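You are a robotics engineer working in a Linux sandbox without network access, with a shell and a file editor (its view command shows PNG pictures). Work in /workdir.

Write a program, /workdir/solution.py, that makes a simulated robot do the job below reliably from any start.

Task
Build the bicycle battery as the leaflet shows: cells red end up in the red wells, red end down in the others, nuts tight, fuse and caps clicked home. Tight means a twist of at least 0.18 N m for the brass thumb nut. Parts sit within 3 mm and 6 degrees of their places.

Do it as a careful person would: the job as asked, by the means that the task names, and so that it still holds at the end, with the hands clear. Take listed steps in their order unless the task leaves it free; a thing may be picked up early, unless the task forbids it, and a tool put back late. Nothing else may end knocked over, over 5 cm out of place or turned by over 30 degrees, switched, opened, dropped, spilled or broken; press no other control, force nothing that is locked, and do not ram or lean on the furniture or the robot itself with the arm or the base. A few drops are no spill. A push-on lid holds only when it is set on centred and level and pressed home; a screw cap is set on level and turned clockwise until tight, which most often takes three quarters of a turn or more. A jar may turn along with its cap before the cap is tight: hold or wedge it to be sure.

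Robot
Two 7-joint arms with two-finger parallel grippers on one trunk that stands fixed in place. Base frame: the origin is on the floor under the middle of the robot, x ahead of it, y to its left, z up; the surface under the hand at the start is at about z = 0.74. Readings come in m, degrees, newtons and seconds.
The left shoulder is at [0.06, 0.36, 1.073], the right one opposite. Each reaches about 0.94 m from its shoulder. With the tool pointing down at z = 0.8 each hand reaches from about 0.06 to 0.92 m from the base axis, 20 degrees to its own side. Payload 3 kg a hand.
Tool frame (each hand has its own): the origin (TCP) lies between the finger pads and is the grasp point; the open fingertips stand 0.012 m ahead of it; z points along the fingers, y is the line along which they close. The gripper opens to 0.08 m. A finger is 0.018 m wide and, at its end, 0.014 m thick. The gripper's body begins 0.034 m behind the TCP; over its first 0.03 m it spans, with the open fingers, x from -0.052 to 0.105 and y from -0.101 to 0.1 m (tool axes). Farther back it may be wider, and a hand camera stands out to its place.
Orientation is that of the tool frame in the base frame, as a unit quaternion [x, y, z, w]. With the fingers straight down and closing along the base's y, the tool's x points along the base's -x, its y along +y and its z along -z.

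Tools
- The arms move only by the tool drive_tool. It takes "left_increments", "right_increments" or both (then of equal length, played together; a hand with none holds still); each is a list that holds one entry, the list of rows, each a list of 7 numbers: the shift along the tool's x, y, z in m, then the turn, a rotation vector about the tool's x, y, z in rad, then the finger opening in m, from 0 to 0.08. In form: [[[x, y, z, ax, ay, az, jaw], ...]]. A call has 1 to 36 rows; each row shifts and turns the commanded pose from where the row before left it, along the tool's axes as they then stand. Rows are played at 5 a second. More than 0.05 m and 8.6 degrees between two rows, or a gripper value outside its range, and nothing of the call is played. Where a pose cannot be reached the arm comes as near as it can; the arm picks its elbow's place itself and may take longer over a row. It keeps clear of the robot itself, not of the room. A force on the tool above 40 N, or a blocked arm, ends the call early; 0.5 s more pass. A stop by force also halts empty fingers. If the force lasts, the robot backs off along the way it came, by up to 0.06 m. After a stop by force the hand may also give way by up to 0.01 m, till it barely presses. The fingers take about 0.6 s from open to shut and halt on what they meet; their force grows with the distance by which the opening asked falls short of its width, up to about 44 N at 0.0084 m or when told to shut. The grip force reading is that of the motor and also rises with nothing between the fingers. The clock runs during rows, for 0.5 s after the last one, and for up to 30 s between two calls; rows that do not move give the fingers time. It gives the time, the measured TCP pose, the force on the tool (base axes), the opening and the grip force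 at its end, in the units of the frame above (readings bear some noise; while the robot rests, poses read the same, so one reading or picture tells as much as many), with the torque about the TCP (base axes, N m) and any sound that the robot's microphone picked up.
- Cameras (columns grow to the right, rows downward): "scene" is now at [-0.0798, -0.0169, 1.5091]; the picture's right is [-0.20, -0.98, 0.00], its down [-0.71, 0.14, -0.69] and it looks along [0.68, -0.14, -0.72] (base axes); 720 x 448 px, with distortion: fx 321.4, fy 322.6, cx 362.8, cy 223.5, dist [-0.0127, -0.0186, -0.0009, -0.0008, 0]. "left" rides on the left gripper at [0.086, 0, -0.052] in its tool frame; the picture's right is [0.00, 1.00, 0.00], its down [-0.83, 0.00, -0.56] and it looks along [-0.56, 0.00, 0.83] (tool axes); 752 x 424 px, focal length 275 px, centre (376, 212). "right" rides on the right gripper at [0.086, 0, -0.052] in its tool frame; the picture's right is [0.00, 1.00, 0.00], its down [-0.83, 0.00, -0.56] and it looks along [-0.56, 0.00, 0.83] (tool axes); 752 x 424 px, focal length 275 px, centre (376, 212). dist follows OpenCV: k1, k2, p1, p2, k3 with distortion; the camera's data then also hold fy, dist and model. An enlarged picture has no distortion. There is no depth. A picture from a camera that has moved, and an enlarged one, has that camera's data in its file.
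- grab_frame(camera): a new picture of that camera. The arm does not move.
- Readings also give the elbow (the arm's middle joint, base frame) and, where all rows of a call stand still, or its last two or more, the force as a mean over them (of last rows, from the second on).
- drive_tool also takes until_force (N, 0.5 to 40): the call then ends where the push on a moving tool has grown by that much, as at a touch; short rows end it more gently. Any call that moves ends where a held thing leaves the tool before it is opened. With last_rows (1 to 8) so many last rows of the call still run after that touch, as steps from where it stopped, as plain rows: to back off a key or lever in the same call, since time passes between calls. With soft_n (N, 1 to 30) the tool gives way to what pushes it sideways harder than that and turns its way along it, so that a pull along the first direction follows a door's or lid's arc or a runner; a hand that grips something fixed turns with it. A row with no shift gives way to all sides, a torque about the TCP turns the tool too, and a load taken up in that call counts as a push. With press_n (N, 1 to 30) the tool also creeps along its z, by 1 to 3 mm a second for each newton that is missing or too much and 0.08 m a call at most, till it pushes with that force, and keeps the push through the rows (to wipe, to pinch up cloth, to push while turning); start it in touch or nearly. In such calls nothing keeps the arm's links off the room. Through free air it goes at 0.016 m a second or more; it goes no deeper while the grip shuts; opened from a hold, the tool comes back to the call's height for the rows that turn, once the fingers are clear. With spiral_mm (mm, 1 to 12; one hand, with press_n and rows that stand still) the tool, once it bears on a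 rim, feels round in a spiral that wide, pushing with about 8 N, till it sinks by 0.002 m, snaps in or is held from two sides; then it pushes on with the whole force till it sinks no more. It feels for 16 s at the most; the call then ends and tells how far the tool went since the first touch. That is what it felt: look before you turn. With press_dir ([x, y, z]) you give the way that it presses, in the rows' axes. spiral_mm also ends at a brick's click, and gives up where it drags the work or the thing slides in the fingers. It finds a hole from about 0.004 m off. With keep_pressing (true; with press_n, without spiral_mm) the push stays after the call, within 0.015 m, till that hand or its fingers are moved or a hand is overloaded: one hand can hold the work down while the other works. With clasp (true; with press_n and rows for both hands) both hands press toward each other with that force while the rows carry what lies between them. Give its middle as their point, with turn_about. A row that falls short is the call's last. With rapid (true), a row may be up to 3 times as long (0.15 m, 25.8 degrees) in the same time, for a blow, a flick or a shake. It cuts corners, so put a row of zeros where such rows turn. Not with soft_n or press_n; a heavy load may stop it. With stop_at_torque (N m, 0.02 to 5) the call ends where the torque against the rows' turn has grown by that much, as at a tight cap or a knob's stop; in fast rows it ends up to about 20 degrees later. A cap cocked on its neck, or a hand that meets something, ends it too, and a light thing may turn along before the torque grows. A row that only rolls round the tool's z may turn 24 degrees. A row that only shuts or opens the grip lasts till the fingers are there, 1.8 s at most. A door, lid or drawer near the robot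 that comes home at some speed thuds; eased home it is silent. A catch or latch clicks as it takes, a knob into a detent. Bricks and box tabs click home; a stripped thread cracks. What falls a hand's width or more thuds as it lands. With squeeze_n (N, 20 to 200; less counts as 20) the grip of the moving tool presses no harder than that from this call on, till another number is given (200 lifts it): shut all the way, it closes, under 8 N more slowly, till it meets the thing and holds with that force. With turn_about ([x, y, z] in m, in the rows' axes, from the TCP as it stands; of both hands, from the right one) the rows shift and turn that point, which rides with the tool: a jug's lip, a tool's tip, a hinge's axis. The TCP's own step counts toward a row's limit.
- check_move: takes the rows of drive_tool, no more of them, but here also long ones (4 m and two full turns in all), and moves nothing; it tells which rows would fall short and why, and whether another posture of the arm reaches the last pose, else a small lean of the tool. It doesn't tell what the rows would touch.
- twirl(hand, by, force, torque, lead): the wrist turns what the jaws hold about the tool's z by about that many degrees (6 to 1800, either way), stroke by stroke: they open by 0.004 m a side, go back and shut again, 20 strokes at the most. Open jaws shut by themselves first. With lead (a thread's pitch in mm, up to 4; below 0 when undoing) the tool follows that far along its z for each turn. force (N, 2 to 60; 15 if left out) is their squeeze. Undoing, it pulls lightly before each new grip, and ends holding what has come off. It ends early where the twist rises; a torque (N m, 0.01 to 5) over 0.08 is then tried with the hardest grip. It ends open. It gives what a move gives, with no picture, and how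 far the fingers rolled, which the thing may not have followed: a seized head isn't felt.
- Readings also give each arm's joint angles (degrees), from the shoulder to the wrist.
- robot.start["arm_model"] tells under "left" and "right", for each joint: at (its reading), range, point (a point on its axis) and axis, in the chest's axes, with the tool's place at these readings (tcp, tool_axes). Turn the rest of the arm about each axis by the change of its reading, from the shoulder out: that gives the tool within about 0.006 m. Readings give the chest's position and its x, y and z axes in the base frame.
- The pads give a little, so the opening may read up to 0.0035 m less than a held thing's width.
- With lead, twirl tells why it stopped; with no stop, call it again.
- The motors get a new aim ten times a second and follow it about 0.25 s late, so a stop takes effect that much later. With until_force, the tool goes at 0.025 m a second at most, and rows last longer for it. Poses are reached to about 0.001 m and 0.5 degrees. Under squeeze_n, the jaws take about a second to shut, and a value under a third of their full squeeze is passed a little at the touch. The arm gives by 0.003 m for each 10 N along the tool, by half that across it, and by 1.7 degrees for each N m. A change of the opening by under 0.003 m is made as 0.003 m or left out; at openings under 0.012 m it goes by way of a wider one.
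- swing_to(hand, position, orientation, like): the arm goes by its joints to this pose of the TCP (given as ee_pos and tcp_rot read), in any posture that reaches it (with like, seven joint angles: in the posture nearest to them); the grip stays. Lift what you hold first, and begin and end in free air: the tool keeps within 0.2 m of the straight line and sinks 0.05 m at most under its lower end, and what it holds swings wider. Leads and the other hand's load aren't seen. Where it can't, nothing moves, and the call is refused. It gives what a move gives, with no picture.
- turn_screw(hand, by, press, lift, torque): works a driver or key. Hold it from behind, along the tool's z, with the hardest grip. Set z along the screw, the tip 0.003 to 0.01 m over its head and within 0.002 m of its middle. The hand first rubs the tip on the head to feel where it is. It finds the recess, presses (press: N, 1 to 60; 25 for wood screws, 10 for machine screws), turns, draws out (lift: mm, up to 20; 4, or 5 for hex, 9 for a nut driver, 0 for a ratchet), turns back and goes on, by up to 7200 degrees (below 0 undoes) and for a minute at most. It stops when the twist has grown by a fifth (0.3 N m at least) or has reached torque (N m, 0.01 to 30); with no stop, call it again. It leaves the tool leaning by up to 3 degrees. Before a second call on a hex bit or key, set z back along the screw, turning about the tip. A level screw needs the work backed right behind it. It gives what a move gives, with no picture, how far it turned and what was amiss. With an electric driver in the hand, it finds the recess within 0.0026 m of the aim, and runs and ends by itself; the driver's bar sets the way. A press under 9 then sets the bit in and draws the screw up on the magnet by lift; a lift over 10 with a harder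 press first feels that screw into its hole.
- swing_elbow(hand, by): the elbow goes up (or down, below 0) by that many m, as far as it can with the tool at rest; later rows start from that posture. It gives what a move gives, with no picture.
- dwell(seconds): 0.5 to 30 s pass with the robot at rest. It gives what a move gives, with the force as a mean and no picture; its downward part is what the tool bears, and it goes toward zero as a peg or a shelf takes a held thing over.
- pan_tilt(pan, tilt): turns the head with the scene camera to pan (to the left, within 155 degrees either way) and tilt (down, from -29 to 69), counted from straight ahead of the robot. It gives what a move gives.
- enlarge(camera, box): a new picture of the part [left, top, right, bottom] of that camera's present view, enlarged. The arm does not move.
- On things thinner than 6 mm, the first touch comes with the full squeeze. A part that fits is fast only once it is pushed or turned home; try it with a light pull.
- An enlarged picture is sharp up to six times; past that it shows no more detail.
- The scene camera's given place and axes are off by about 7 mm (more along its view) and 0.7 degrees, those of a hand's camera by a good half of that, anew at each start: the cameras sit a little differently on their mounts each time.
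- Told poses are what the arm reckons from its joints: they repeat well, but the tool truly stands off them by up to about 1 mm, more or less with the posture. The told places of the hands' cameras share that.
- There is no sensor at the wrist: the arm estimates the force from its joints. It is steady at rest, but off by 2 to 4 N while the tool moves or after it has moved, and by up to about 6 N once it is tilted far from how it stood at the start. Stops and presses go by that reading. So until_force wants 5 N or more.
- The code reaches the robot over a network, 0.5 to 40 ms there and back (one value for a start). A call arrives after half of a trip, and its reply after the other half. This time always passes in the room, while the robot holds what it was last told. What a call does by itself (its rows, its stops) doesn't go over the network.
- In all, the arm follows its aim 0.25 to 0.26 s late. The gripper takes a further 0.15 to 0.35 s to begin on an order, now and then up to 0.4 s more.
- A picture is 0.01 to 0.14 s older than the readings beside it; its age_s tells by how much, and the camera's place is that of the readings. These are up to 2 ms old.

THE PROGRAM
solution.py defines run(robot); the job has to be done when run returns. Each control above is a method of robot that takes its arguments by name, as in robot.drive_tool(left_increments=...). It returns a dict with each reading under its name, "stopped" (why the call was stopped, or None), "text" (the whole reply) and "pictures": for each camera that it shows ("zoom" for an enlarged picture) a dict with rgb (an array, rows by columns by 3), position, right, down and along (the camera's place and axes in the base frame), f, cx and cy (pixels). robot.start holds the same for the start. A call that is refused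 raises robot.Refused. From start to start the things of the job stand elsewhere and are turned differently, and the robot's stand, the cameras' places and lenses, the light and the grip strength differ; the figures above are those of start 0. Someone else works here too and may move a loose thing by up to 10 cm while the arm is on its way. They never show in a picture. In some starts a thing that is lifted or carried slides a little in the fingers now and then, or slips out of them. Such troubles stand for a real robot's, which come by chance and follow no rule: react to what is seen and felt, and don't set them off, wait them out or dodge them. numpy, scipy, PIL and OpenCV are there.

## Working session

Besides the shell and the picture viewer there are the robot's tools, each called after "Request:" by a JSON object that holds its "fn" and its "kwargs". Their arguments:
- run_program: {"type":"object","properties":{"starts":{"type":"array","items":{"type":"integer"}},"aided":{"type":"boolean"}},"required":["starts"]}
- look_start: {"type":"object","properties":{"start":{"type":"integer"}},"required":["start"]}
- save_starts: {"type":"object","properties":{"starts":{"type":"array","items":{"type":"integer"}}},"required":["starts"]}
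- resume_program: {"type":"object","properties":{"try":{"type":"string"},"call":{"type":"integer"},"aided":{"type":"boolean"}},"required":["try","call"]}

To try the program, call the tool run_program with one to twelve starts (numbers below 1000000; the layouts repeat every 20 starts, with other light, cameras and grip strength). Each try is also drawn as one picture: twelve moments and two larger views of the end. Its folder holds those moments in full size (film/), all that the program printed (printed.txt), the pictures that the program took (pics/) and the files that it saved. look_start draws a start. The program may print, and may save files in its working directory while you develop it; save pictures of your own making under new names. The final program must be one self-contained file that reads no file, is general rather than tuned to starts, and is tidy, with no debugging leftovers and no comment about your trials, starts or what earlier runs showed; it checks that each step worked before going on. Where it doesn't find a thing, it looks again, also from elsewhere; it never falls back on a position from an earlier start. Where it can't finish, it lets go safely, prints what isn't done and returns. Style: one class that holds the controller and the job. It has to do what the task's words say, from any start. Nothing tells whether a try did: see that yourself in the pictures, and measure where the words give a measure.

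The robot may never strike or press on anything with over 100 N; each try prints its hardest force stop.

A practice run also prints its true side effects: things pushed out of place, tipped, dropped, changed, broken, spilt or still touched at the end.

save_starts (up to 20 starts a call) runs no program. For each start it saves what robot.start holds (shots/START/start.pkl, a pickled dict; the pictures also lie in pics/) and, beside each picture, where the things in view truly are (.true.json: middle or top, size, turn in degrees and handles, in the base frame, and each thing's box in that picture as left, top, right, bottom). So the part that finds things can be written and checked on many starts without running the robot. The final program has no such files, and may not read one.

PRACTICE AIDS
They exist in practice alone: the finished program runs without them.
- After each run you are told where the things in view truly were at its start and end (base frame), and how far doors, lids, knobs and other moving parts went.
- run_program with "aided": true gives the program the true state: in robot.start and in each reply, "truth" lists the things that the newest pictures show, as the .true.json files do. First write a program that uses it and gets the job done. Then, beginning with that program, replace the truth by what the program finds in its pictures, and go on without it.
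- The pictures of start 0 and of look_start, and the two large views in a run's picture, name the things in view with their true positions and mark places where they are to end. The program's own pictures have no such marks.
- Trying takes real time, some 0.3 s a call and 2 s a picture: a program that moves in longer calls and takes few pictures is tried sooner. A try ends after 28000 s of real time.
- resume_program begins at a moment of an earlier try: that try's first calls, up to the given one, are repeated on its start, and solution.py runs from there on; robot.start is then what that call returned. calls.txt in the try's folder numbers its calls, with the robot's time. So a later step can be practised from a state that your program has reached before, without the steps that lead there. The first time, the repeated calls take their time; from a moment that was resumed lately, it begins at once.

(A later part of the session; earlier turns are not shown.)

```bash
cd /workdir; cat src/a_geometry.py src/b_view.py
```

```text
"""Builds the bicycle battery as the leaflet shows it.

Lengths are in mm and angles in degrees. A pose is a 4 x 4 matrix. A part's frame lies in the
middle of its underside, with z up and x along its length.
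"""
import math
from collections import Counter, namedtuple
from itertools import islice, product

import cv2
import numpy as np
from scipy.linalg import block_diag
from scipy.spatial.transform import Rotation

# ---------------------------------------------------------------------------------------- poses


def pose(shift=(0, 0, 0), turn=(0, 0, 0)):
    """The pose with this shift and this rotation vector."""
    result = np.eye(4)
    result[:3, :3] = cv2.Rodrigues(np.radians(np.array(turn, float)))[0]
    result[:3, 3] = shift
    return result


def at(x=0.0, y=0.0, z=0.0, yaw=0.0):
    return pose((x, y, z), (0, 0, yaw))


def downward(yaw=0.0, lean=0.0):
    """The tool pointing down; a positive lean raises the camera's side."""
    return at(yaw=yaw) @ pose(turn=(0, 180 + lean, 0))


def inv(frame):
    return np.linalg.inv(frame)


def carry(frame, points):
    return np.asarray(points, float) @ frame[:3, :3].T + frame[:3, 3]


def twist(frame):
    """Shift and rotation vector of a pose, as six numbers."""
    return np.r_[frame[:3, 3], Rotation.from_matrix(frame[:3, :3]).as_rotvec(degrees=True)]


def yaw_of(frame):
    return math.degrees(math.atan2(-frame[0, 1], frame[1, 1]))


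def tilt_of(frame):
    return math.degrees(math.acos(np.clip(frame[2, 2], -1, 1)))


def slant_of(tool):
    """How far a tool leans from pointing straight down."""
    return 180 - tilt_of(tool)


def raised(frame, by):
    return at(z=by) @ frame


def wrap(angle, period=360.0):
    return (angle + period / 2) % period - period / 2


def norm(vector):
    return float(np.linalg.norm(vector))


# --------------------------------------------------------------------------------------- shapes

Prism = namedtuple("Prism", "round x y half_x half_y low high")


def box(length, width, low, high, x=0.0, y=0.0):
    """An upright block; with no height, a rectangle drawn on a face."""
    return Prism(False, x, y, length / 2, width / 2, low, high)


def rod(radius, low, high, x=0.0, y=0.0):
    """An upright cylinder; with no height, a circle drawn on a face."""
    return Prism(True, x, y, radius, radius, low, high)


def ring(radius, z, count=8):
    angles = np.linspace(0, 2 * math.pi, count, endpoint=False)
    return [(radius * math.cos(a), radius * math.sin(a), z) for a in angles]


def grid(xs, ys, zs):
    return list(product(xs, ys, zs))


def border(x, y, z):
    """Points along the sides of a rectangle with these half sizes."""
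    return grid(np.linspace(-x, x, 7)[1:-1], (-y, y), [z]) + grid((-x, x), np.linspace(-y, y, 5)[1:-1], [z])


def placed(shape, frame):
    """A shape that stands upright and unturned at this place."""
    x, y, z = frame[:3, 3]
    return [p._replace(x=p.x + x, y=p.y + y, low=p.low + z, high=p.high + z) for p in shape]


def outline(shape, eye, gap):
    """Points on the edges of a shape, about a gap apart, each with the edge's direction."""
    edges = []

    def line(a, b):
        a, b = np.array(a, float), np.array(b, float)
        count = max(2, round(norm(b - a) / gap))
        share = (np.arange(count)[:, None] + 0.5) / count
        edges.append(np.c_[a + share * (b - a), np.tile((b - a) / norm(b - a), (count, 1))])

    for p in shape:
        if p.round:
            angle = np.linspace(0, 2 * math.pi, max(12, round(7 * p.half_x / gap)), endpoint=False)
            cos, sin, zero = np.cos(angle), np.sin(angle), 0 * angle
            for z in {p.low, p.high}:
                edges.append(np.c_[p.x + p.half_x * cos, p.y + p.half_x * sin, z + zero, -sin, cos, zero])
            away = math.hypot(eye[0] - p.x, eye[1] - p.y)
            facing = math.atan2(eye[1] - p.y, eye[0] - p.x)
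            sides = [facing + s * math.acos(p.half_x / away) for s in (-1, 1) if away > p.half_x]
            corners = [(p.x + p.half_x * math.cos(a), p.y + p.half_x * math.sin(a)) for a in sides]
        else:
            corners = [(p.x + a * p.half_x, p.y + b * p.half_y) for a, b in ((1, 1), (-1, 1), (-1, -1), (1, -1))]
            for z in {p.low, p.high}:
                for i in range(4):
                    line((*corners[i - 1], z), (*corners[i], z))
        if p.high > p.low:
            for corner in corners:
                line((*corner, p.low), (*corner, p.high))
    edges = np.vstack(edges)
    return edges[:, :3], edges[:, 3:]


def corners(frame, shape):
    """The corners of the blocks that enclose a shape's prisms."""
    return carry(frame, [(p.x + a * p.half_x, p.y + b * p.half_y, z)
                         for p in shape for a in (-1, 1) for b in (-1, 1) for z in (p.low, p.high)])


def cut(frame, shape, starts, ends, skin=0.0):
    """For straight lines, the share of the way at which each last leaves a shape; 0 if it misses."""
    starts = carry(inv(frame), starts)
    ray = carry(inv(frame), ends) - starts + 1e-9
    result = np.zeros(len(starts))
    for p in shape:
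        if p.high - p.low <= 2 * skin:
            continue
        start = starts - (p.x, p.y, (p.low + p.high) / 2)
        half = np.array([p.half_x, p.half_y, (p.high - p.low) / 2]) - skin
        a, b = (-half - start) / ray, (half - start) / ray
        enter, leave = np.maximum(np.minimum(a, b).max(1), 0), np.minimum(np.maximum(a, b).min(1), 1)
        if p.round:
            square = (ray[:, :2] ** 2).sum(1)
            middle = -(start[:, :2] * ray[:, :2]).sum(1) / square
            reach = middle ** 2 - ((start[:, :2] ** 2).sum(1) - half[0] ** 2) / square
            reach = np.sqrt(np.maximum(reach, 0))
            enter, leave = np.maximum(enter, middle - reach), np.minimum(leave, middle + reach)
        result = np.maximum(result, np.where(enter < leave, leave, 0))
    return result


# ------------------------------------------------------------------------------------- pictures


def camera_pose(picture):
    frame = pose(1000 * np.array(picture["position"], float))
    frame[:3, :3] = Rotation.from_matrix(np.array([picture["right"], picture["down"], picture["along"]]).T).as_matrix()
    return frame


class View:
    """A picture of a hand's camera, with the hand's state. mount is the camera's pose in the tool frame."""

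    def __init__(self, picture, hand, tcp, jaw, mount):
        self.rgb = np.asarray(picture["rgb"], np.float32)
        self.f = picture["f"]
        self.centre = np.array([picture["cx"], picture["cy"]]) - 0.5
        self.hand, self.tcp, self.jaw, self.mount = hand, tcp, jaw, mount

    @property
    def camera(self):
        return self.tcp @ self.mount

    def project(self, points):
        local = carry(inv(self.camera), points)
        return self.f * local[..., :2] / np.maximum(local[..., 2:], 1.0) + self.centre

    def inside(self, pixels, border=4):
        return ((pixels > border) & (pixels < np.array(self.rgb.shape[1::-1]) - 1 - border)).all(-1)

    def sees(self, points, bodies):
        """Which points lie in the picture, hidden neither by the fingers nor by the bodies."""
        free = self.inside(self.project(points))
        for frame, shape in [(self.tcp, fingers(self.jaw, 1.5)), *bodies]:
            free[free] = cut(frame, shape, points[free], self.camera[:3, 3], 0.25) == 0
        return free

    def edges(self, frame, shape, bodies):
        """A shape's visible edge points (its own frame), their pixels and normals in the picture."""
        eye = carry(inv(frame), self.camera[:3, 3])
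        points, along = outline(shape, eye, max(1.0, 9 * norm(eye) / self.f))
        free = self.sees(carry(frame, points), [(frame, shape), *bodies])
        points, along = points[free], along[free]
        pixels = self.project(carry(frame, points))
        along = self.project(carry(frame, points + 0.1 * along)) - pixels
        along /= np.linalg.norm(along, axis=1, keepdims=True) + 1e-9
        return points, pixels, np.c_[along[:, 1], -along[:, 0]]

    def step_near(self, pixels, normals, reach):
        """For each pixel, how far along its normal the nearest strong change of colour lies."""
        steps = np.arange(-reach - 2, reach + 2.01, 0.5)
        along = np.c_[-normals[:, 1], normals[:, 0]]
        grid = (pixels[:, None, None] + steps[None, :, None, None] * normals[:, None, None]
                + np.arange(-2, 3)[None, None, :, None] * along[:, None, None])
        colours = sample(np.sqrt(self.rgb + 8), grid.reshape(len(pixels), -1, 2))
        colours = colours.reshape(len(pixels), len(steps), 5, 3).mean(2)
        change = np.linalg.norm(colours[:, 4:] - colours[:, :-4], axis=2)
        steps = steps[2:-2]
        peak = (change[:, 1:-1] >= change[:, :-2]) & (change[:, 1:-1] > change[:, 2:])
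        merit = peak * np.sqrt(change[:, 1:-1]) * np.exp(-0.5 * (steps[1:-1] / reach) ** 2)
        best, rows = merit.argmax(1) + 1, np.arange(len(pixels))
        before, top, after = (change[rows, best + i] for i in (-1, 0, 1))
        offset = steps[best] + 0.25 * (before - after) / np.minimum(before - 2 * top + after, -1e-6)
        found = peak[rows, best - 1] & (top > 0.55)
        return np.where(found, offset, 0), found


def sample(image, pixels):
    pixels = pixels.astype(np.float32)
    return cv2.remap(image, pixels[..., 0], pixels[..., 1], cv2.INTER_LINEAR, borderMode=cv2.BORDER_REPLICATE)


Fit = namedtuple("Fit", "pose support count")


def fit(views, shape, guess, spread, reach, bodies=(), axes=np.eye(4), mount_spread=None):
    """Lays a shape's edges on those in the views.

    spread: how far the pose may be from the guess (along the x, y, z of axes, and about them).
    reach: how far edges are looked for at first. With mount_spread, the camera's mount is fitted too.
    Gives the pose, the share of the visible edge points that were met, and their number.
    """
    frame, mount = guess, views[0].mount
    turn = axes[:3, :3].T @ guess[:3, :3]
    weight = block_diag(turn, turn, np.eye(6)) / np.r_[spread, mount_spread or [1e-6] * 6][:, None]
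    weight = weight.T @ weight
    support, count = 0.0, 0
    for share in (1, 0.7, 0.45, 0.25, 0.1, 0, 0):
        slopes, offsets, scales, count = [], [], [], 0
        for view in views:
            points, pixels, normals = view.edges(frame, shape, bodies)
            if len(points) == 0:
                continue
            to_camera = inv(view.camera) @ frame
            local = carry(to_camera, points)
            span = max(3.0, round(max(share * reach, 0.6) * view.f / np.median(local[:, 2])))
            offset, found = view.step_near(pixels, normals, span)
            seen = np.c_[normals, -(normals * local[:, :2]).sum(1) / local[:, 2]] * view.f / local[:, 2:]
            own = seen @ to_camera[:3, :3]
            slope = np.c_[own, np.radians(np.cross(points, own)), -seen, -np.radians(np.cross(local, seen))]
            slopes.append(slope[found])
            offsets.append(offset[found])
            scales.append(np.full(found.sum(), span / 4))
            count += len(points)
        if count < 8:
            return Fit(frame, 0.0, count)
        slope, offset, scale = np.vstack(slopes), np.concatenate(offsets), np.concatenate(scales)
        gone = np.r_[twist(inv(guess) @ frame), twist(inv(mount) @ views[0].mount)]
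        step = np.zeros(12)
        for _ in range(5):
            trust = 0.25 / (scale ** 2 + (offset - slope @ step) ** 2)
            step = np.linalg.solve(slope.T @ (trust[:, None] * slope) + weight,
                                   slope.T @ (trust * offset) - weight @ gone)
        support = float((np.abs(offset - slope @ step) < 2 * scale).sum() / count)
        frame = frame @ pose(step[:3], step[3:6])
        if mount_spread:
            for view in views:
                view.mount = view.mount @ pose(step[6:9], step[9:])
    return Fit(frame, support, count)
```

```bash
cd /workdir; cat src/c_survey.py src/d_arm.py; cat dev/log.py; cat mk dev/br dev/lg.py dev/ed.py
```

```text
# ------------------------------------------------------------------------------ finding the parts

CELL, MAP_CORNER, MAP_SIZE = 2.0, np.array([60.0, -760.0]), (540, 760)


def map_index(points):
    """The row and column of the table's map under each point."""
    index = np.round((points[..., :2] - MAP_CORNER) / CELL).astype(int)
    return tuple(np.moveaxis(np.clip(index, 0, np.array(MAP_SIZE) - 1), -1, 0))


class Thing:
    """A thing of the job, where it was last seen."""

    def __init__(self, kind, frame, spread=LEVEL, shape=None, quality=1.0):
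        self.kind, self.pose, self.spread, self.quality = kind, frame, spread, quality
        self.shape = shape or SHAPE[kind]

    @property
    def middle(self):
        return corners(self.pose, self.shape[:1]).mean(0)

    @property
    def body(self):
        return self.pose, self.shape

    def locate(self, views, bodies=(), reach=4.0, good=0.8):
        """Fits the thing near its pose; one that may lie askew is tried at several slants."""
        best = Fit(self.pose, 0.0, 0)
        for slant in [(0, 0), (20, 0), (-20, 0), (0, 9), (0, -9)] if self.spread is ASKEW else [(0, 0)]:
            if best.support < good:
                guess = self.pose @ pose(turn=(*slant, 0))
                best = max(best, fit(views, self.shape, guess, self.spread, reach, bodies), key=lambda f: f.support)
        return best


def right_way_up(kind, frame, view):
    """Whether a standing cell shows the end that it should."""
    if "cell" not in kind or 30 < tilt_of(frame) < 150:
        return True
    upright = tilt_of(frame) < 90
    rim = view.project(carry(frame, ring(9.5, 69.5 if upright else 0.5, 24)))
    red, green, blue = np.median(sample(view.rgb, rim[None])[0], 0)
    return (red > max(green, blue) + 10) == ((kind == "red cell") == upright)


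class TopView:
    """The colours in a wide picture and its enlarged parts, laid out as a map of the table."""

    def __init__(self, views):
        self.views, self.labels, self.layers = views, [], {}
        wide = views[0]
        some = wide.rgb[::4, ::4].reshape(-1, 3)
        green = some[some[:, 1] > np.maximum(some[:, 0], some[:, 2]) + 3]
        gain = TABLE_COLOUR / np.median(green, 0) if len(green) > 100 else 1.0
        for view in views:
            pixels = np.mgrid[4:view.rgb.shape[0]:8, 4:view.rgb.shape[1]:8][::-1].transpose(1, 2, 0)
            same = sample(wide.rgb, (pixels - view.centre) * wide.f / view.f + wide.centre)
            exposure = np.median(same) / max(np.median(sample(view.rgb, pixels)), 1)
            self.labels.append(self.label(view.rgb * np.float32(gain * exposure)))
        self.remove([(wide.tcp, fingers(wide.jaw))])
        green = cv2.morphologyEx(self.shows(TABLE, "table"), cv2.MORPH_OPEN, np.ones((7, 7)))
        patches = [p for p in cv2.findContours(green, cv2.RETR_EXTERNAL, cv2.CHAIN_APPROX_SIMPLE)[0]
                   if cv2.contourArea(p) > 1000]
        self.table = np.zeros(MAP_SIZE, np.uint8)
        if patches:
            cv2.fillConvexPoly(self.table, cv2.convexHull(np.vstack(patches)), 1)

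    @staticmethod
    def label(rgb):
        """For each pixel a bit for each of the COLOURS that it has. Blue comes in thin rings and is widened."""
        hsv = cv2.cvtColor(cv2.GaussianBlur(rgb, (3, 3), 0.7) / 255, cv2.COLOR_RGB2HSV)
        hsv[..., 0] = (hsv[..., 0] + 60) % 360 - 60
        labels = np.zeros(rgb.shape[:2], np.uint16)
        for bit, (name, limits) in enumerate(COLOURS.items()):
            shown = cv2.inRange(hsv, limits[::2], limits[1::2])
            if name not in ("table", "green", "dark"):
                shown[labels & 1 > 0] = 0
            if name == "blue":
                shown = cv2.dilate(shown, np.ones((3, 3)))
            labels[shown > 0] |= 1 << bit
        return labels

    def remove(self, bodies):
        """Takes bodies out of the map, so that nothing else is found in their place."""
        solids = [(frame, p) for frame, shape in bodies for p in shape if p.high > p.low]
        for (view, labels), (frame, p) in product(zip(self.views, self.labels), solids):
            wider = p._replace(half_x=p.half_x + 2, half_y=p.half_y + 2)
            pixels = view.project(carry(frame, outline([wider], np.zeros(3), 6)[0]))
            cv2.fillConvexPoly(labels, cv2.convexHull(np.clip(pixels, -9999, 9999).astype(np.int32)), 0)
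        self.layers = {}

    def shows(self, z, colours):
        """The map of where things at this height have one of the colours."""
        z = 2 * round(z / 2)
        if z not in self.layers:
            self.layers[z] = np.zeros(MAP_SIZE, np.uint16)
            plane = np.array([[0, CELL, MAP_CORNER[0]], [CELL, 0, MAP_CORNER[1]], [0, 0, z], [0, 0, 1]])
            for view, labels in zip(self.views, self.labels):
                lens = np.array([[view.f, 0, view.centre[0]], [0, view.f, view.centre[1]], [0, 0, 1]])
                cv2.warpPerspective(labels, lens @ inv(view.camera)[:3] @ plane, MAP_SIZE[::-1], self.layers[z],
                                    cv2.INTER_NEAREST | cv2.WARP_INVERSE_MAP, cv2.BORDER_TRANSPARENT)
        bits = sum(1 << bit for bit, name in enumerate(COLOURS) if name in colours.split())
        return (self.layers[z] & bits > 0).astype(np.uint8)

    def matches(self, look):
        """The poses in which the colours suit a look, the best first, each with its score."""
        groups = [(colours, carry(look.rest, spots)) for colours, spots in look.spots.items()]
        pad = int(max(np.linalg.norm(spots[:, :2], axis=1).max() for _, spots in groups) / CELL) + 2
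        maps = [[np.pad(self.shows(TABLE + z, colours), pad) for z in spots[:, 2]] for colours, spots in groups]
        best, turns = np.zeros(MAP_SIZE, np.float32), np.zeros(MAP_SIZE, np.float32)
        for yaw in look.yaws:
            score = np.float32(self.table)
            for (colours, spots), shown in zip(groups, maps):
                places = np.round(carry(at(yaw=yaw), spots)[:, :2] / CELL).astype(int) + pad
                share = np.float32(1 / len(spots)) * sum(
                    one[i:i + MAP_SIZE[0], j:j + MAP_SIZE[1]] for one, (i, j) in zip(shown, places))
                score *= 1 - share if colours.startswith("no") else share
            score = cv2.GaussianBlur(score, (3, 3), 0.5)
            turns[score > best] = yaw
            best = np.maximum(best, score)
        while best.max() > 0.2:
            i, j = np.unravel_index(best.argmax(), MAP_SIZE)
            yield float(best[i, j]), at(*(MAP_CORNER + CELL * np.array([i, j])), TABLE, turns[i, j]) @ look.rest
            cv2.circle(best, (int(j), int(i)), max(6, pad // 2), 0, -1)

    def find(self, look, most, shape=None):
        """Things that may be there in this look, rated by colours, edges and how steeply they are seen."""
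        for score, guess in islice(self.matches(look), most + 3):
            thing = Thing(look.kind, guess, look.spread, shape)
            found = thing.locate(self.views[1:] or self.views, reach=0.7 * look.spread[0])
            if found.count < 20 or not self.views[0].inside(self.views[0].project(thing.middle)):
                found = thing.locate(self.views[:1], reach=0.7 * look.spread[0])
            thing.pose = found.pose
            sight = self.views[0].camera[:3, 3] - thing.middle
            thing.quality = math.sqrt(score * sight[2] / norm(sight)) * found.support
            yield thing


def find_things(tops, looks, wanted, trust, shape=None):
    """The likeliest things of these looks, up to the wanted number of each kind."""
    seen = [thing for look in looks if wanted[look.kind] > 0 for top in tops
            for thing in top.find(look, wanted[look.kind], shape)]
    chosen = []
    for thing in sorted(seen, key=lambda t: -t.quality * trust(t)):
        if (thing.quality * trust(thing) > 0.42 and wanted[thing.kind] > 0
                and all(norm((t.middle - thing.middle)[:2]) > 18 for t in chosen)):
            chosen.append(thing)
            wanted[thing.kind] -= 1
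    for top in tops:
        top.remove([thing.body for thing in chosen])
    return chosen


class Terrain:
    """How high things stand over each place of the table."""

    def __init__(self, bodies, wood, lowest_wood):
        self.height, self.widened = np.full(MAP_SIZE, TABLE, np.float32), {}
        self.wood, self.lowest_wood = wood, lowest_wood
        for frame, shape in bodies:
            rows, columns = map_index(corners(frame, shape))
            cells = np.mgrid[rows.min():rows.max() + 1, columns.min():columns.max() + 1].reshape(2, -1)
            feet = np.c_[MAP_CORNER + CELL * cells.T, np.full(cells.shape[1], TABLE)]
            tops = TABLE + 400 * cut(frame, shape, feet, feet + (0, 0, 400))
            self.height[tuple(cells)] = np.maximum(self.height[tuple(cells)], tops)

    def lift(self, frames, points, margin):
        """For each frame, how far it must rise for its points to be over all that is within the margin."""
        if margin not in self.widened:
            size = 2 * round(margin / CELL) + 1
            disc = cv2.getStructuringElement(cv2.MORPH_ELLIPSE, (size, size))
            wood = np.float32(self.wood * (WOOD_TOP if margin > 2 else self.lowest_wood))
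            self.widened[margin] = cv2.dilate(np.maximum(self.height, wood), disc)
        frames = np.array(frames)
        points = points @ frames[:, :3, :3].transpose(0, 2, 1) + frames[:, None, :3, 3]
        return np.maximum((self.widened[margin][map_index(points)] - points[..., 2]).max(1), 0)


# -------------------------------------------------------------------------------------- the arms


class Arm:
    """The kinematics of one arm, from the robot's own model of it."""

    def __init__(self, model, chest):
        self.rest = np.array(model["at"], float)
        self.limits = np.array(model["range"], float)
        self.points = carry(chest, 1000 * np.array(model["point"]))
        self.axes = np.array(model["axis"]) @ chest[:3, :3].T
        self.axes /= np.linalg.norm(self.axes, axis=1, keepdims=True)
        self.tool = pose(1000 * np.array(model["tcp"]))
        self.tool[:3, :3] = Rotation.from_matrix(np.array(model["tool_axes"]).T).as_matrix()
        self.tool = chest @ self.tool
        self.shoulder = self.points[0]
        self.senses = np.sign(self.axes[[0, 6], 2])

    def forward(self, joints):
        """For rows of joint angles: the tool's poses and the joints' points and axes."""
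        turn, shift = np.tile(np.eye(3), (len(joints), 1, 1)), np.zeros((len(joints), 3))
        points, axes = [], []
        for point, axis, angle in zip(self.points, self.axes, (joints - self.rest).T):
            points.append(turn @ point + shift)
            axes.append(turn @ axis)
            turn = turn @ Rotation.from_rotvec(angle[:, None] * axis, degrees=True).as_matrix()
            shift = points[-1] - turn @ point
        tools = np.tile(np.eye(4), (len(joints), 1, 1))
        tools[:, :3, :3], tools[:, :3, 3] = turn, shift
        return tools @ self.tool, np.stack(points, 1), np.stack(axes, 1)

    def bearing(self, tcp):
        return math.degrees(math.atan2(tcp[1, 3] - self.shoulder[1], tcp[0, 3] - self.shoulder[0]))

    def heading(self, tcp):
        """The tool's yaw, counted the way that the wrist can turn to it."""
        middle = self.bearing(tcp) + self.senses[1] * self.limits[6].mean()
        return middle + wrap(yaw_of(tcp) - middle)

    def solve(self, goals):
        """Easy postures for the goals, and by how many degrees each keeps off the joints' limits."""
        goals = np.array(goals)
        joints = np.array([[self.senses[0] * self.bearing(g), 25, 0, 105, 0, 45,
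                            self.senses[1] * (self.heading(g) - self.bearing(g))] for g in goals])
        low, high = self.limits[:, 0].copy(), self.limits[:, 1]
        low[3] = 28
        for ease in [0.3] * 24 + [0] * 6:
            tools, points, axes = self.forward(joints)
            turn = Rotation.from_matrix(goals[:, :3, :3] @ tools[:, :3, :3].transpose(0, 2, 1)).as_rotvec()
            miss = np.c_[(goals - tools)[:, :3, 3] / 300, turn]
            slope = np.concatenate([np.cross(axes, tools[:, None, :3, 3] - points) / 300, axes], 2)
            wish = np.maximum(low + 35 - joints, 0) - np.maximum(joints - high + 35, 0)
            wish = ease * np.radians(2 * wish - joints * (0, 0, 1, 0, 0.5, 0, 0))
            pull = np.linalg.solve(slope.transpose(0, 2, 1) @ slope + 0.003 * np.eye(6),
                                   (miss - np.einsum("nj,njk->nk", wish, slope))[..., None])
            step = np.degrees(wish + (slope @ pull)[..., 0])
            joints += step / np.maximum(np.abs(step).max(1, keepdims=True) / 20, 1)
            joints = np.clip(joints, low, high)
        room = np.minimum(joints - low, high - joints).min(1)
        return joints, np.where(np.linalg.norm(miss, axis=1) < 0.004, room, -1.0)

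    def drawn_in(self, tcp):
        """The same attitude of the tool, at a distance from the shoulder at which the arm moves freely."""
        out = tcp[:2, 3] - self.shoulder[:2]
        return at(*(out * (560 / norm(out) - 1))) @ tcp

    def path(self, start, goal, step, turn=8.4):
        """Poses from start to goal, a row apart."""
        first, last = self.heading(start), self.heading(goal)
        leaning = at(yaw=-first) @ start
        lean = twist(inv(leaning) @ at(yaw=-last) @ goal)[3:]
        shift = goal[:3, 3] - start[:3, 3]
        count = max(1, math.ceil(max(norm(shift) / step, (abs(last - first) + norm(lean)) / turn)))
        poses = []
        for share in np.arange(1, count + 1) / count:
            poses.append(at(yaw=first + share * (last - first)) @ leaning @ pose(turn=share * lean))
            poses[-1][:3, 3] = start[:3, 3] + share * shift
        return poses




import pickle, sys, time, traceback
np.set_printoptions(precision=2, suppress=True, linewidth=220)
LENS = np.array([[0, -0.8290, -0.5592, 86], [1, 0, 0, 0], [0, -0.5592, 0.8290, -52], [0, 0, 0, 1]])
LOG={'views':[],'fits':[],'states':[]}; CALLS=[0]; QUIET=[False]
_fit=fit
def fit(views,shape,guess,spread,reach,bodies=(),axes=np.eye(4),mount_spread=None):
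    r=_fit(views,shape,guess,spread,reach,bodies,axes,mount_spread)
    if not QUIET[0]:
        f=sys._getframe(1)
        while f.f_code.co_name in('locate','<listcomp>','<genexpr>'): f=f.f_back
        LOG['fits'].append(dict(tag=f.f_code.co_name,views=[v.n for v in views],shape=[tuple(p) for p in shape],guess=guess,pose=r.pose,support=r.support,count=r.count,spread=tuple(spread),reach=reach,axes=axes,mount=views[0].mount,bodies=[(a,[tuple(p) for p in b]) for a,b in bodies]))
        d=twist(inv(guess)@r.pose)
        print(f"      fit#{len(LOG['fits'])-1} {f.f_code.co_name} v{views[-1].n} s={r.support:.2f} n={r.count} d={r.pose[:3,3]-guess[:3,3]} r={d[3:]}")
    return r
class Counting:
    def __init__(s,r): s.r=r; s.start=r.start; s.Refused=r.Refused; CALLS[0]=CALL0
    def __getattr__(s,n):
        def call(**k):
            CALLS[0]+=1
            try: return getattr(s.r,n)(**k)
            except s.Refused as e: print('   REFUSED',n,e); raise
        return call
KEEP=('mount','calibrated','out','base','wood','free','doubts','jaw')
class Dev(Job):
    def p(s,*a): print(f"[{s.reading['time_s']:.0f}s c{CALLS[0]}]",*a)
    def picture(s,hand,window=None):
        v=super().picture(hand,window); v.n=len(LOG['views']); d=dict(v.__dict__)
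        d['rgb']=cv2.imencode('.jpg',v.rgb.astype(np.uint8),[cv2.IMWRITE_JPEG_QUALITY,96,cv2.IMWRITE_JPEG_SAMPLING_FACTOR,cv2.IMWRITE_JPEG_SAMPLING_FACTOR_444])[1]; d['call']=CALLS[0]; d['tag']=sys._getframe(2).f_code.co_name
        LOG['views'].append(d); return v
    def note(s,reply):
        super().note(reply)
        t=[l for l in reply['text'].split('\n') if l and not l.startswith(('left_','right_','chest','head','time_s','right joints','left joints','stopped in row'))]
        if t: print('      >>',[l[:200] for l in t])
    def play(s,h,poses,**k):
        ok=super().play(h,poses,**k); f=sys._getframe(1)
        while f.f_code.co_name in('move','roll','set_jaw'): f=f.f_back
        if not ok or k: print(f"      play c{CALLS[0]} {f.f_code.co_name} {h} ok={ok} {k} z={s.tcp(h)[2,3]:.1f} err={s.tcp(h)[:3,3]-poses[-1][:3,3]} rot={twist(inv(poses[-1])@s.tcp(h))[3:]} F={s.reading[h+'_contact_force']} T={s.reading[h+'_ft_torque']} jaw={s.opening(h):.1f} {str(s.reading['stopped'])[:90]}")
        return ok
    def swing(s,h,g):
        q=s.reading[h+'_joint angles']; super().swing(h,g); s.p('   swing',h,q,'->',s.reading[h+'_joint angles'])
    def identify(s):
        QUIET[0]=True; t=time.process_time()
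        try: m=super().identify()
        finally: QUIET[0]=False
        s.p(f'identify {time.process_time()-t:.0f}s missing',dict(+m),'base',None if s.base is None else (s.base[:2,3],round(yaw_of(s.base),1)))
        print('      '+' '.join(f"{t.kind[:3]}{t.quality*100:.0f}({t.middle[0]:.0f},{t.middle[1]:.0f})" for t in s.things)); s.snap('identify'); return m
    def calibrate(s):
        super().calibrate(); s.p('calibrated',{h:np.r_[m[:3,3],twist(inv(LENS)@m)[3:]] for h,m in s.mount.items()}); s.snap('calibrated')
    def grasp(s,h,thing,grip):
        s.p('GRASP',thing.kind,h,'at',thing.middle,'tilt %.0f slant %.0f'%(tilt_of(thing.pose),slant_of(s.tcp(h))),'grip',twist(grip.tool)[:3],'q',np.round(s.reading[h+'_joint angles'])); super().grasp(h,thing,grip)
    def insert(s,way,step):
        s.p('INSERT',step[0],step[1][:2,3],'cost %.1f lift %.1f slant %.0f'%(way.cost,way.lift,slant_of(way.tool)),'held',(s.load.pose@at(z=HANDLING[step[0]].height))[:3,3]); super().insert(way,step)
    def set_down(s,*a):
        s.p('SET DOWN',s.load.kind); super().set_down(*a); s.snap('set down')
    def confirm(s,h,step):
        super().confirm(h,step); s.p('DONE',step[0],len(s.built),'base',s.base[:2,3],round(yaw_of(s.base),1)); s.snap('done '+step[0])
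    def snap(s,tag):
        st={k:getattr(s,k) for k in KEEP}; st.update(things=[(t.kind,t.pose,t.spread is ASKEW) for t in s.things],built=[[x is b for x in STEPS].index(True) for b in s.built],load=s.load and tuple(s.load))
        import zlib
        LOG['states'].append((CALLS[0],tag,zlib.compress(pickle.dumps(st))))
    def restore(s,blob):
        import zlib,base64
        st=pickle.loads(zlib.decompress(base64.b64decode(blob)))
        for k in KEEP: setattr(s,k,st[k])
        s.things=[Thing(k,p,ASKEW if a else LEVEL) for k,p,a in st['things']]; s.built=[STEPS[i] for i in st['built']]; s.todo=[x for i,x in enumerate(STEPS) if i not in st['built']]
        s.load=st['load'] and Load(*st['load'])
        if abs(s.mount['left'][0,3])<20: s.mount={h:LENS@m for h,m in s.mount.items()}; s.calibrated=False
        first=[True]; survey=s.survey
        def skip():
            if first[0] and (s.loose() or s.load) and not RESURVEY: first[0]=False; s.mapped=True
            else: survey()
        s.survey=skip
CALL0=0; STATE=None; RESURVEY=False; EXPERIMENT=None
def run(robot):
    j=Dev(Counting(robot)); t=time.time()
    if STATE: j.restore(STATE)
    try: EXPERIMENT(j) if EXPERIMENT else j.run()
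    except Exception: traceback.print_exc(file=sys.stdout)
    finally: pickle.dump(LOG,open('log.pkl','wb')); j.p('END real %.0fs cpu %.0fs'%(time.time()-t,time.process_time()))
#!/bin/bash
cd /workdir; cat src/*.py "$@" > solution.py; python3 -m py_compile solution.py
#!/bin/bash
# brief log: one line per step
python3 - "$@" <<'P'
import sys,re,glob
for f in sorted(glob.glob(f'/workdir/runs/{sys.argv[1]}*/printed.txt')):
    print('==',f); line=''
    for l in open(f):
        l=l.rstrip()
        m=re.match(r'\s+fit#(\d+) (\w+) v\d+ s=([\d.]+) n=(\d+) d=\[(.*?)\] r=\[(.*?)\]',l)
        if m:
            d=[float(x) for x in m[5].split()]
            line+=f" {m[2][0].upper()}{m[1]}:{float(m[3])*100:.0f}"+(f"(z{d[2]:.1f})" if m[2][0]=='h' else f"({max(map(abs,d)):.1f})"); continue
        if l.startswith('      play'):
            if 'ok=False' in l: line+=' STOP['+l.split()[2]+' '+re.search(r'z=[\d.]+',l)[0]+']'
            continue
        if l.startswith('      >>'): line+=' '+l.strip()[3:70]; continue
        if 'GRASP' in l: m=re.search(r'GRASP (.*?) (left|right).*tilt (\d+) slant (\d+)',l); line+=f" <{m[2][0]} sl{m[4]}>"; continue
        if 'INSERT' in l: line+=' <in '+re.search(r'lift \S+',l)[0][5:]+'>'; continue
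        if 'swing' in l: line+=' SWING'; continue
        if 'DONE' in l: print(l.split(' base')[0],line); line=''; continue
        if l.startswith('      ') and '(' in l and len(sys.argv)<3: continue
        if line: print('   ',line); line=''
        print(l[:200])
P
exec(open('/workdir/dev/sv.py').read())
import zlib,base64
class Run:
    def __init__(s,run):
        s.dir=glob.glob(f'/workdir/runs/{run}*')[0]; L=pickle.load(open(s.dir+'/log.pkl','rb')); s.views,s.fits,s.states=L['views'],L['fits'],L['states']
        for f in s.fits: f['shape']=[Prism(*p) for p in f['shape']]; f['bodies']=[(a,[Prism(*p) for p in b]) for a,b in f['bodies']]
    def view(s,n,mount=None):
        d=dict(s.views[n]); d['rgb']=cv2.imdecode(d['rgb'],1); v=mkview(d)
        if mount is not None: v.mount=mount
        if 'told' in d: v.mount=inv(v.tcp)@d['told']@v.mount
        return v
    def fv(s,k): return [s.view(n,s.fits[k]['mount']) for n in s.fits[k]['views']]
    def draw(s,k):
        f=s.fits[k]; v=s.fv(k)[-1]; im=u8(v); _,px,n=v.edges(f['pose'],f['shape'],f['bodies'])
        if len(px):
            off,ok=v.step_near(px,n,3)
            for u,g in zip(px,ok&(abs(off)<1.5)): cv2.circle(im,tuple(np.round(u*16).astype(int)),18,(0,255,255) if g else (255,0,255),-1,cv2.LINE_AA,4)
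        return im
    def show(s,items,cols=2,scale=1):
        mont([u8(s.view(int(k[1:]))) if str(k)[0]=='v' else s.draw(int(k)) for k in items],'/workdir/v/a.png',cols=cols,scale=scale,labels=[k if str(k)[0]=='v' else f"#{k} {s.fits[int(k)]['tag']} {s.fits[int(k)]['support']:.2f}" for k in items])
    def state(s,call): return [b for c,t,b in s.states if c==call][-1]
if __name__=='__main__' and len(sys.argv)>2 and sys.argv[0].endswith('lg.py'):
    R=Run(sys.argv[1])
    if sys.argv[2]=='state': open('/tmp/state.py','w').write('\nSTATE=%r\nCALL0=%s\n'%(base64.b64encode(R.state(int(sys.argv[3]))),sys.argv[3]))
    else: it=sys.argv[2:]; R.show(it,2 if len(it)<=6 else 3,1 if len(it)<=6 else .68)
def sub(p,a,b):
    s=open(p).read(); assert s.count(a)==1,(p,a,s.count(a)); open(p,'w').write(s.replace(a,b))
def meth(name,new,p='/workdir/src/e_job.py'):
    """replace a whole method"""
    import re
    s=open(p).read(); m=re.search(r'^    def '+name+r'\(.*?(?=^    def |^    # ---|^    @|^\S|\Z)',s,re.S|re.M); assert m,name
    tail=m.group(0)[len(m.group(0).rstrip('\n')):]
    open(p,'w').write(s[:m.start()]+(new.strip('\n')+tail if new else '')+s[m.end():])
G='/workdir/src/a_geometry.py'; V='/workdir/src/b_view.py'; S='/workdir/src/c_survey.py'; P='/workdir/src/c_parts.py'; J='/workdir/src/e_job.py'; A='/workdir/src/d_arm.py'
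```

Request:
{"fn": "resume_program", "kwargs": {"try": "017_start0", "call": 424}}

```text
start 0: the program ran to its end; ended at 1260 s after 349 calls; force stops 0; side effects: none; picture: runs/018_start0/film.png
truly, at the start (base frame, m): battery base middle [0.638, -0.197, 0.801], turned -105.0 degrees; lithium cell middle [0.685, 0.04, 0.78], turned -105.0 degrees; lithium cell middle [0.721, 0.173, 0.78], turned -105.0 degrees; lithium cell middle [0.746, 0.071, 0.78], turned -105.0 degrees; lithium cell middle [0.709, 0.129, 0.78], turned -105.0 degrees; lithium cell middle [0.734, 0.027, 0.78], turned -105.0 degrees; lithium cell middle [0.769, 0.16, 0.78], turned -105.0 degrees; lithium cell middle [0.697, 0.084, 0.78], turned -105.0 degrees; lithium cell middle [0.722, -0.017, 0.78], turned -105.0 degrees; lithium cell middle [0.757, 0.116, 0.78], turned -105.0 degrees; lithium cell middle [0.673, -0.004, 0.78], turned -105.0 degrees; cell holder middle [0.473, -0.425, 0.759], turned -13.0 degrees; contact board middle [0.593, -0.453, 0.765], turned -104.0 degrees; battery cover middle [0.766, -0.216, 0.797], turned 70.0 degrees; spacer tube middle [0.599, 0.143, 0.758], turned -121.0 degrees; spacer tube middle [0.449, -0.153, 0.758], turned -1.0 degrees
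truly, at the end (base frame, m): battery base middle [0.638, -0.197, 0.801], turned -105.0 degrees; lithium cell middle [0.627, -0.194, 0.783], turned -125.0 degrees; lithium cell middle [0.637, -0.248, 0.783], turned 58.0 degrees; lithium cell middle [0.614, -0.243, 0.783], turned 164.0 degrees; lithium cell middle [0.62, -0.218, 0.783], turned -94.0 degrees; lithium cell middle [0.639, -0.146, 0.783], turned 15.0 degrees; lithium cell middle [0.664, -0.152, 0.783], turned -135.0 degrees; lithium cell middle [0.644, -0.225, 0.783], turned -122.0 degrees; lithium cell middle [0.634, -0.17, 0.783], turned -89.0 degrees; cell holder middle [0.638, -0.197, 0.812], turned 75.0 degrees; contact board middle [0.639, -0.197, 0.826], turned -105.0 degrees; battery cover middle [0.765, -0.147, 0.797], turned 66.0 degrees; spacer tube middle [0.62, -0.268, 0.788], turned -83.0 degrees; spacer tube middle [0.658, -0.126, 0.788], turned -7.0 degrees; blade fuse middle [0.639, -0.197, 0.837], turned 75.0 degrees; brass thumb nut middle [0.675, -0.315, 0.747], turned 33.0 degrees
07, 0.05, 0.14] jaw=36.2 None
      fit#110 take v137 s=0.49 n=411 d=[-0.2  -0.17  0.62] r=[ 0.01 -0.    0.  ]
      play c759 lower right ok=True {'until_force': 7} z=754.4 err=[ 0.41 -0.1   0.05] rot=[0.31 0.14 0.23] F=[-0.9, -0.7, 1.4] T=[0.09, -0.02, 0.13] jaw=36.2 None
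[1228s c759] GRASP nut right at [535.79  47.9  746.9 ] tilt 0 slant 0 grip [ 0.   0.  13.5] q [ 25.  44.  16. 107. -21.  32.  10.]
      play c760 grasp right ok=True {'squeeze_n': 40} z=754.5 err=[ 0.  -0.1  0.1] rot=[ 0.  0. -0.] F=[-0.6, -0.6, 1.5] T=[0.09, -0.02, 0.12] jaw=23.8 None
      fit#111 grasp v138 s=0.25 n=186 d=[1.03 1.57 0.09] r=[0.13 0.03 0.  ]
[1232s c762] INSERT nut [74.  0.] cost 1.1 lift 0.0 slant 0 held [-1.65  0.81  0.05]
      fit#112 measure_load v139 s=0.27 n=176 d=[-0.01 -0.03  0.03] r=[ 0.02 -0.04 -0.  ]
      fit#113 measure_load v139 s=0.54 n=170 d=[-2.71  0.05 -0.71] r=[-7.22  0.21 -0.04]
      fit#114 measure_load v139 s=0.52 n=169 d=[-3.86 -0.03 -0.5 ] r=[-1.62  0.16 -0.01]
      fit#115 measure_load v139 s=0.43 n=169 d=[-5.43 -0.25 -3.76] r=[-8.26  0.17 -0.04]
      fit#116 measure_load v139 s=0.38 n=173 d=[-5.45 -0.37 -2.65] r=[-2.74  0.24 -0.02]
      fit#117 measure_load v139 s=0.60 n=177 d=[4.08 0.88 4.19] r=[-9.19  0.07 -0.05]
      fit#118 measure_load v139 s=0.35 n=176 d=[2.4  0.44 0.5 ] r=[1.86 0.25 0.01]
      fit#119 measure_load v139 s=0.36 n=177 d=[2.09 0.41 1.18] r=[6.54 0.32 0.04]
      fit#120 measure_load v139 s=0.40 n=173 d=[ 1.69  0.3  -1.34] r=[-0.49  0.06 -0.  ]
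      fit#121 measure_load v139 s=0.33 n=187 d=[2.7  0.22 0.24] r=[-3.52 -0.14 -0.02]
      fit#122 measure_load v139 s=0.34 n=176 d=[ 0.82 -0.01  2.21] r=[ 6.99 -0.    0.04]
      fit#123 locate_battery v140 s=0.68 n=343 d=[-3.28  0.34  0.7 ] r=[-0.05  0.   -0.03]
      fit#124 locate_battery v140 s=0.35 n=84 d=[-0.2  -0.08 -0.02] r=[ 0.   -0.   -0.13]
[1236s c765] SET DOWN nut
[1240s c767]    swing right [-21.2, 40.2, 42.0, 89.9, -29.2, 61.0, -156.9] -> [11.4, 32.2, 0.8, 91.1, 0.0, 56.3, -173.4]
      play c769 lower right ok=True {'until_force': 10} z=765.3 err=[ 0.44 -1.5  -0.67] rot=[-0.09 -0.08  0.27] F=[-0.4, -0.8, -0.3] T=[0.19, 0.04, 0.22] jaw=22.6 None
      play c770 set_down right ok=False {'until_force': 6} z=755.2 err=[-0.36  0.2   2.23] rot=[-0.07 -0.08 -0.2 ] F=[-0.4, -1.8, 0.4] T=[0.33, -0.01, 0.12] jaw=22.3 stopped in row 6 (right hand): the force on the tool changed by as much as was asked; the 
Not done: 2 x nut, 2 x cap
[1260s c773] END real 561s cpu 76s
```

```bash
cd /workdir; sed -n 278,312p src/e_job.py; dev/br 018; 
```

```text
            for reach in (10, 2):
                found = fit(views, self.battery(), at(*found.pose[:2, 3], TABLE, yaw_of(found.pose)),
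                            (10, 10, 0.05, 0.05, 0.05, 3), reach, mount_spread=(4, 4, 5, 0.5, 0.5, 0.5))
            if min(fit([view], self.battery(), found.pose, [0.01] * 6, 0).support for view in views) < 0.3:
                raise Trouble("the base is not where it was seen")
            self.base, self.mount[hand] = found.pose, views[0].mount
        for view in sum(self.sweeps, []):
            view.mount = self.mount[view.hand]
        self.identify()
        self.calibrated = True

    def locate_battery(self, hand, kind):
        """Looks at the battery. Gives its pose by the part on which a part of this kind sits."""
        view = self.close_up(hand, (self.base, self.battery()))
        others = [thing.body for thing in self.things] + [self.held_body()] * self.holds(hand)
        whole = fit([view], self.battery(), self.base, (3, 3, 0.3, 0.05, 0.05, 2), 4, others)
        if whole.support < 0.35:
            raise Trouble("the battery is not where it was seen")
        parts = [(name, placed(SHAPE[name], seat)) for name, seat in [("base", at())] + self.built]
        host = SITS_ON.get(kind, "base")
        others += [(whole.pose, shape) for name, shape in parts if name != host]
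        found = fit([view], dict(parts)[host], whole.pose, (0.6, 0.6, 0.2, 0.05, 0.05, 0.4), 1.2, others)
        self.base = at(*whole.pose[:2, 3], TABLE, yaw_of(whole.pose))
        return at(*found.pose[:2, 3], TABLE, yaw_of(found.pose))

    # ------------------------------------------------------------------------------- planning

    def ways(self, kind, frames, holds, terrain, seating):
        """For each hand and grip, the best way to be at a part that is in one of these poses."""
        handling, options, best = HANDLING[kind], [], {}
        most_lift, most_slant = (handling.drop, handling.lean) if seating else (handling.slack, 50)
        most_lift += 1 if self.load else 0
        wound = 170 if seating and kind == "nut" else 0
        for index, grip in enumerate(holds):
            tools = [(frame, frame @ grip.tool) for frame in frames if slant_of(frame @ grip.tool) <= most_slant]
== /workdir/runs/018_start0/printed.txt
     SWING
[689s c442] identify 4s missing {} base (array([ 762.55, -145.17]), -112.7)
     C0:79(4.2) C1:79(0.0) C2:74(0.0) C3:80(0.0) C4:77(0.0) C5:85(0.0) C6:84(0.0) SWING C7:75(0.2) C8:75(0.0) C9:74(0.0) C10:77(0.0) C11:74(0.0) C12:68(0.0) C13:78(0.0)
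[730s c465] identify 4s missing {} base (array([ 769.81, -145.38]), -112.6)
[730s c465] calibrated {'left': array([ 84.88,   0.72, -58.92,   0.27,  -0.4 ,   0.14]), 'right': array([ 90.74,  -3.26, -60.5 ,   0.07,   0.3 ,   0.21])}
     T14:56(1.6) T15:43(0.7)
nut: it is not where it was seen
     SWING SWING SWING
[775s c491] identify 4s missing {'leaflet': 1} base (array([ 770.28, -145.49]), -112.7)
[787s c504] identify 8s missing {'leaflet': 1} base (array([ 770.28, -145.49]), -112.7)
     SWING
[806s c519] identify 9s missing {'leaflet': 1} base (array([ 770.28, -145.49]), -112.7)
     SWING
[826s c534] identify 13s missing {'leaflet': 1} base (array([ 770.28, -145.49]), -112.7)
     T16:59(1.3) T17:42(1.0)
nut: it is not where it was seen
[866s c554] identify 3s missing {} base (array([ 770.41, -144.51]), -112.6)
     T18:60(2.7) T19:46(0.8) <r sl0> G20:28(0.8) <in 0.0> M21:24(0.0) M22:51(4.7) M23:44(3.9) M24:27(1.3) M25:33(6.0) M26:34(1.6) M27:34(1.7) M28:36(1.4) M29:37(2.7) M30:33(1.4) M31:36(2.9) L32:75(3.7) L33:39(0.1)
[890s c565] SET DOWN nut
     SWING STOP[set_down z=756.6] T34:58(4.0) T35:43(0.8)
nut: it is not where it was seen
     SWING
[939s c594] identify 4s missing {} base (array([ 770.74, -145.3 ]), -112.7)
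     T36:56(2.5) T37:45(0.3) <r sl0> G38:24(1.9) <in 0.0> M39:22(0.1) M40:40(2.0) M41:42(1.8) M42:26(1.8) M43:38(3.9) M44:48(2.2) M45:36(4.0) M46:30(4.2) M47:39(4.0) M48:34(3.7) M49:40(3.2) L50:76(4.0) L51:40(0.5)
[963s c605] SET DOWN nut
     SWING STOP[set_down z=755.4] T52:56(6.9) T53:49(3.0) <r sl0> G54:63(1.5) <in 1.1> M55:73(0.2) M56:94(1.6) L57:76(0.1) L58:41(0.2) L59:85(0.3) L60:63(0.1) L61:78(0.1) L62:60(0.2) H63:83(z1.0) H64:83(z3.2) L65:77(0.2) L66:60(0.2) H67:78(z1.1) H68:77(z0.1) L69:75(0.6) L70:53(0.1) H71:77(z0.6) H72:81(z-0.9) L73:77(0.7) L74:53(0.5) H75:72(z-0.2) H76:71(z-1.0) L77:78(0.7) L78:54(0.2) H79:78(z0.6) H80:76(z0.5) L81:74(0.1) L82:48(0.2) H83:80(z0.8) H84:80(z0.1) L85:75(1.2) L86:57(0.2) H87:83(z1.0) H88:82(z0.4) L89:77(0.6) L90:53(0.1) H91:79(z1.3) H92:79(z1.4) L93:80(0.8) L94:57(0.3) H95:75(z0.3) H96:74(z-0.9) L97:79(0.7) L98:64(0.3) H99:80(z1.2) H100:80(z0.9) L101:75(0.5) L102:51(0.2) H103:80(z1.1) H104:80(z-0.3) L105:78(0.2) L106:60(0.3) H107:80(z1.3) H108:79(z0.2)
nut: it doesn't get tight
     ['heard: thud'] STOP[travel z=943.7]
nut: it slipped out of the fingers
[1213s c754] identify 4s missing {} base (array([ 767.86, -147.82]), -114.4)
     T109:62(0.5) T110:49(0.6) <r sl0> G111:25(1.6) <in 0.0> M112:27(0.0) M113:54(2.7) M114:52(3.9) M115:43(5.4) M116:38(5.5) M117:60(4.2) M118:35(2.4) M119:36(2.1) M120:40(1.7) M121:33(2.7) M122:34(2.2) L123:68(3.3) L124:35(0.2)
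[1236s c765] SET DOWN nut
     SWING STOP[set_down z=755.2]
Not done: 2 x nut, 2 x cap
[1260s c773] END real 561s cpu 76s
```

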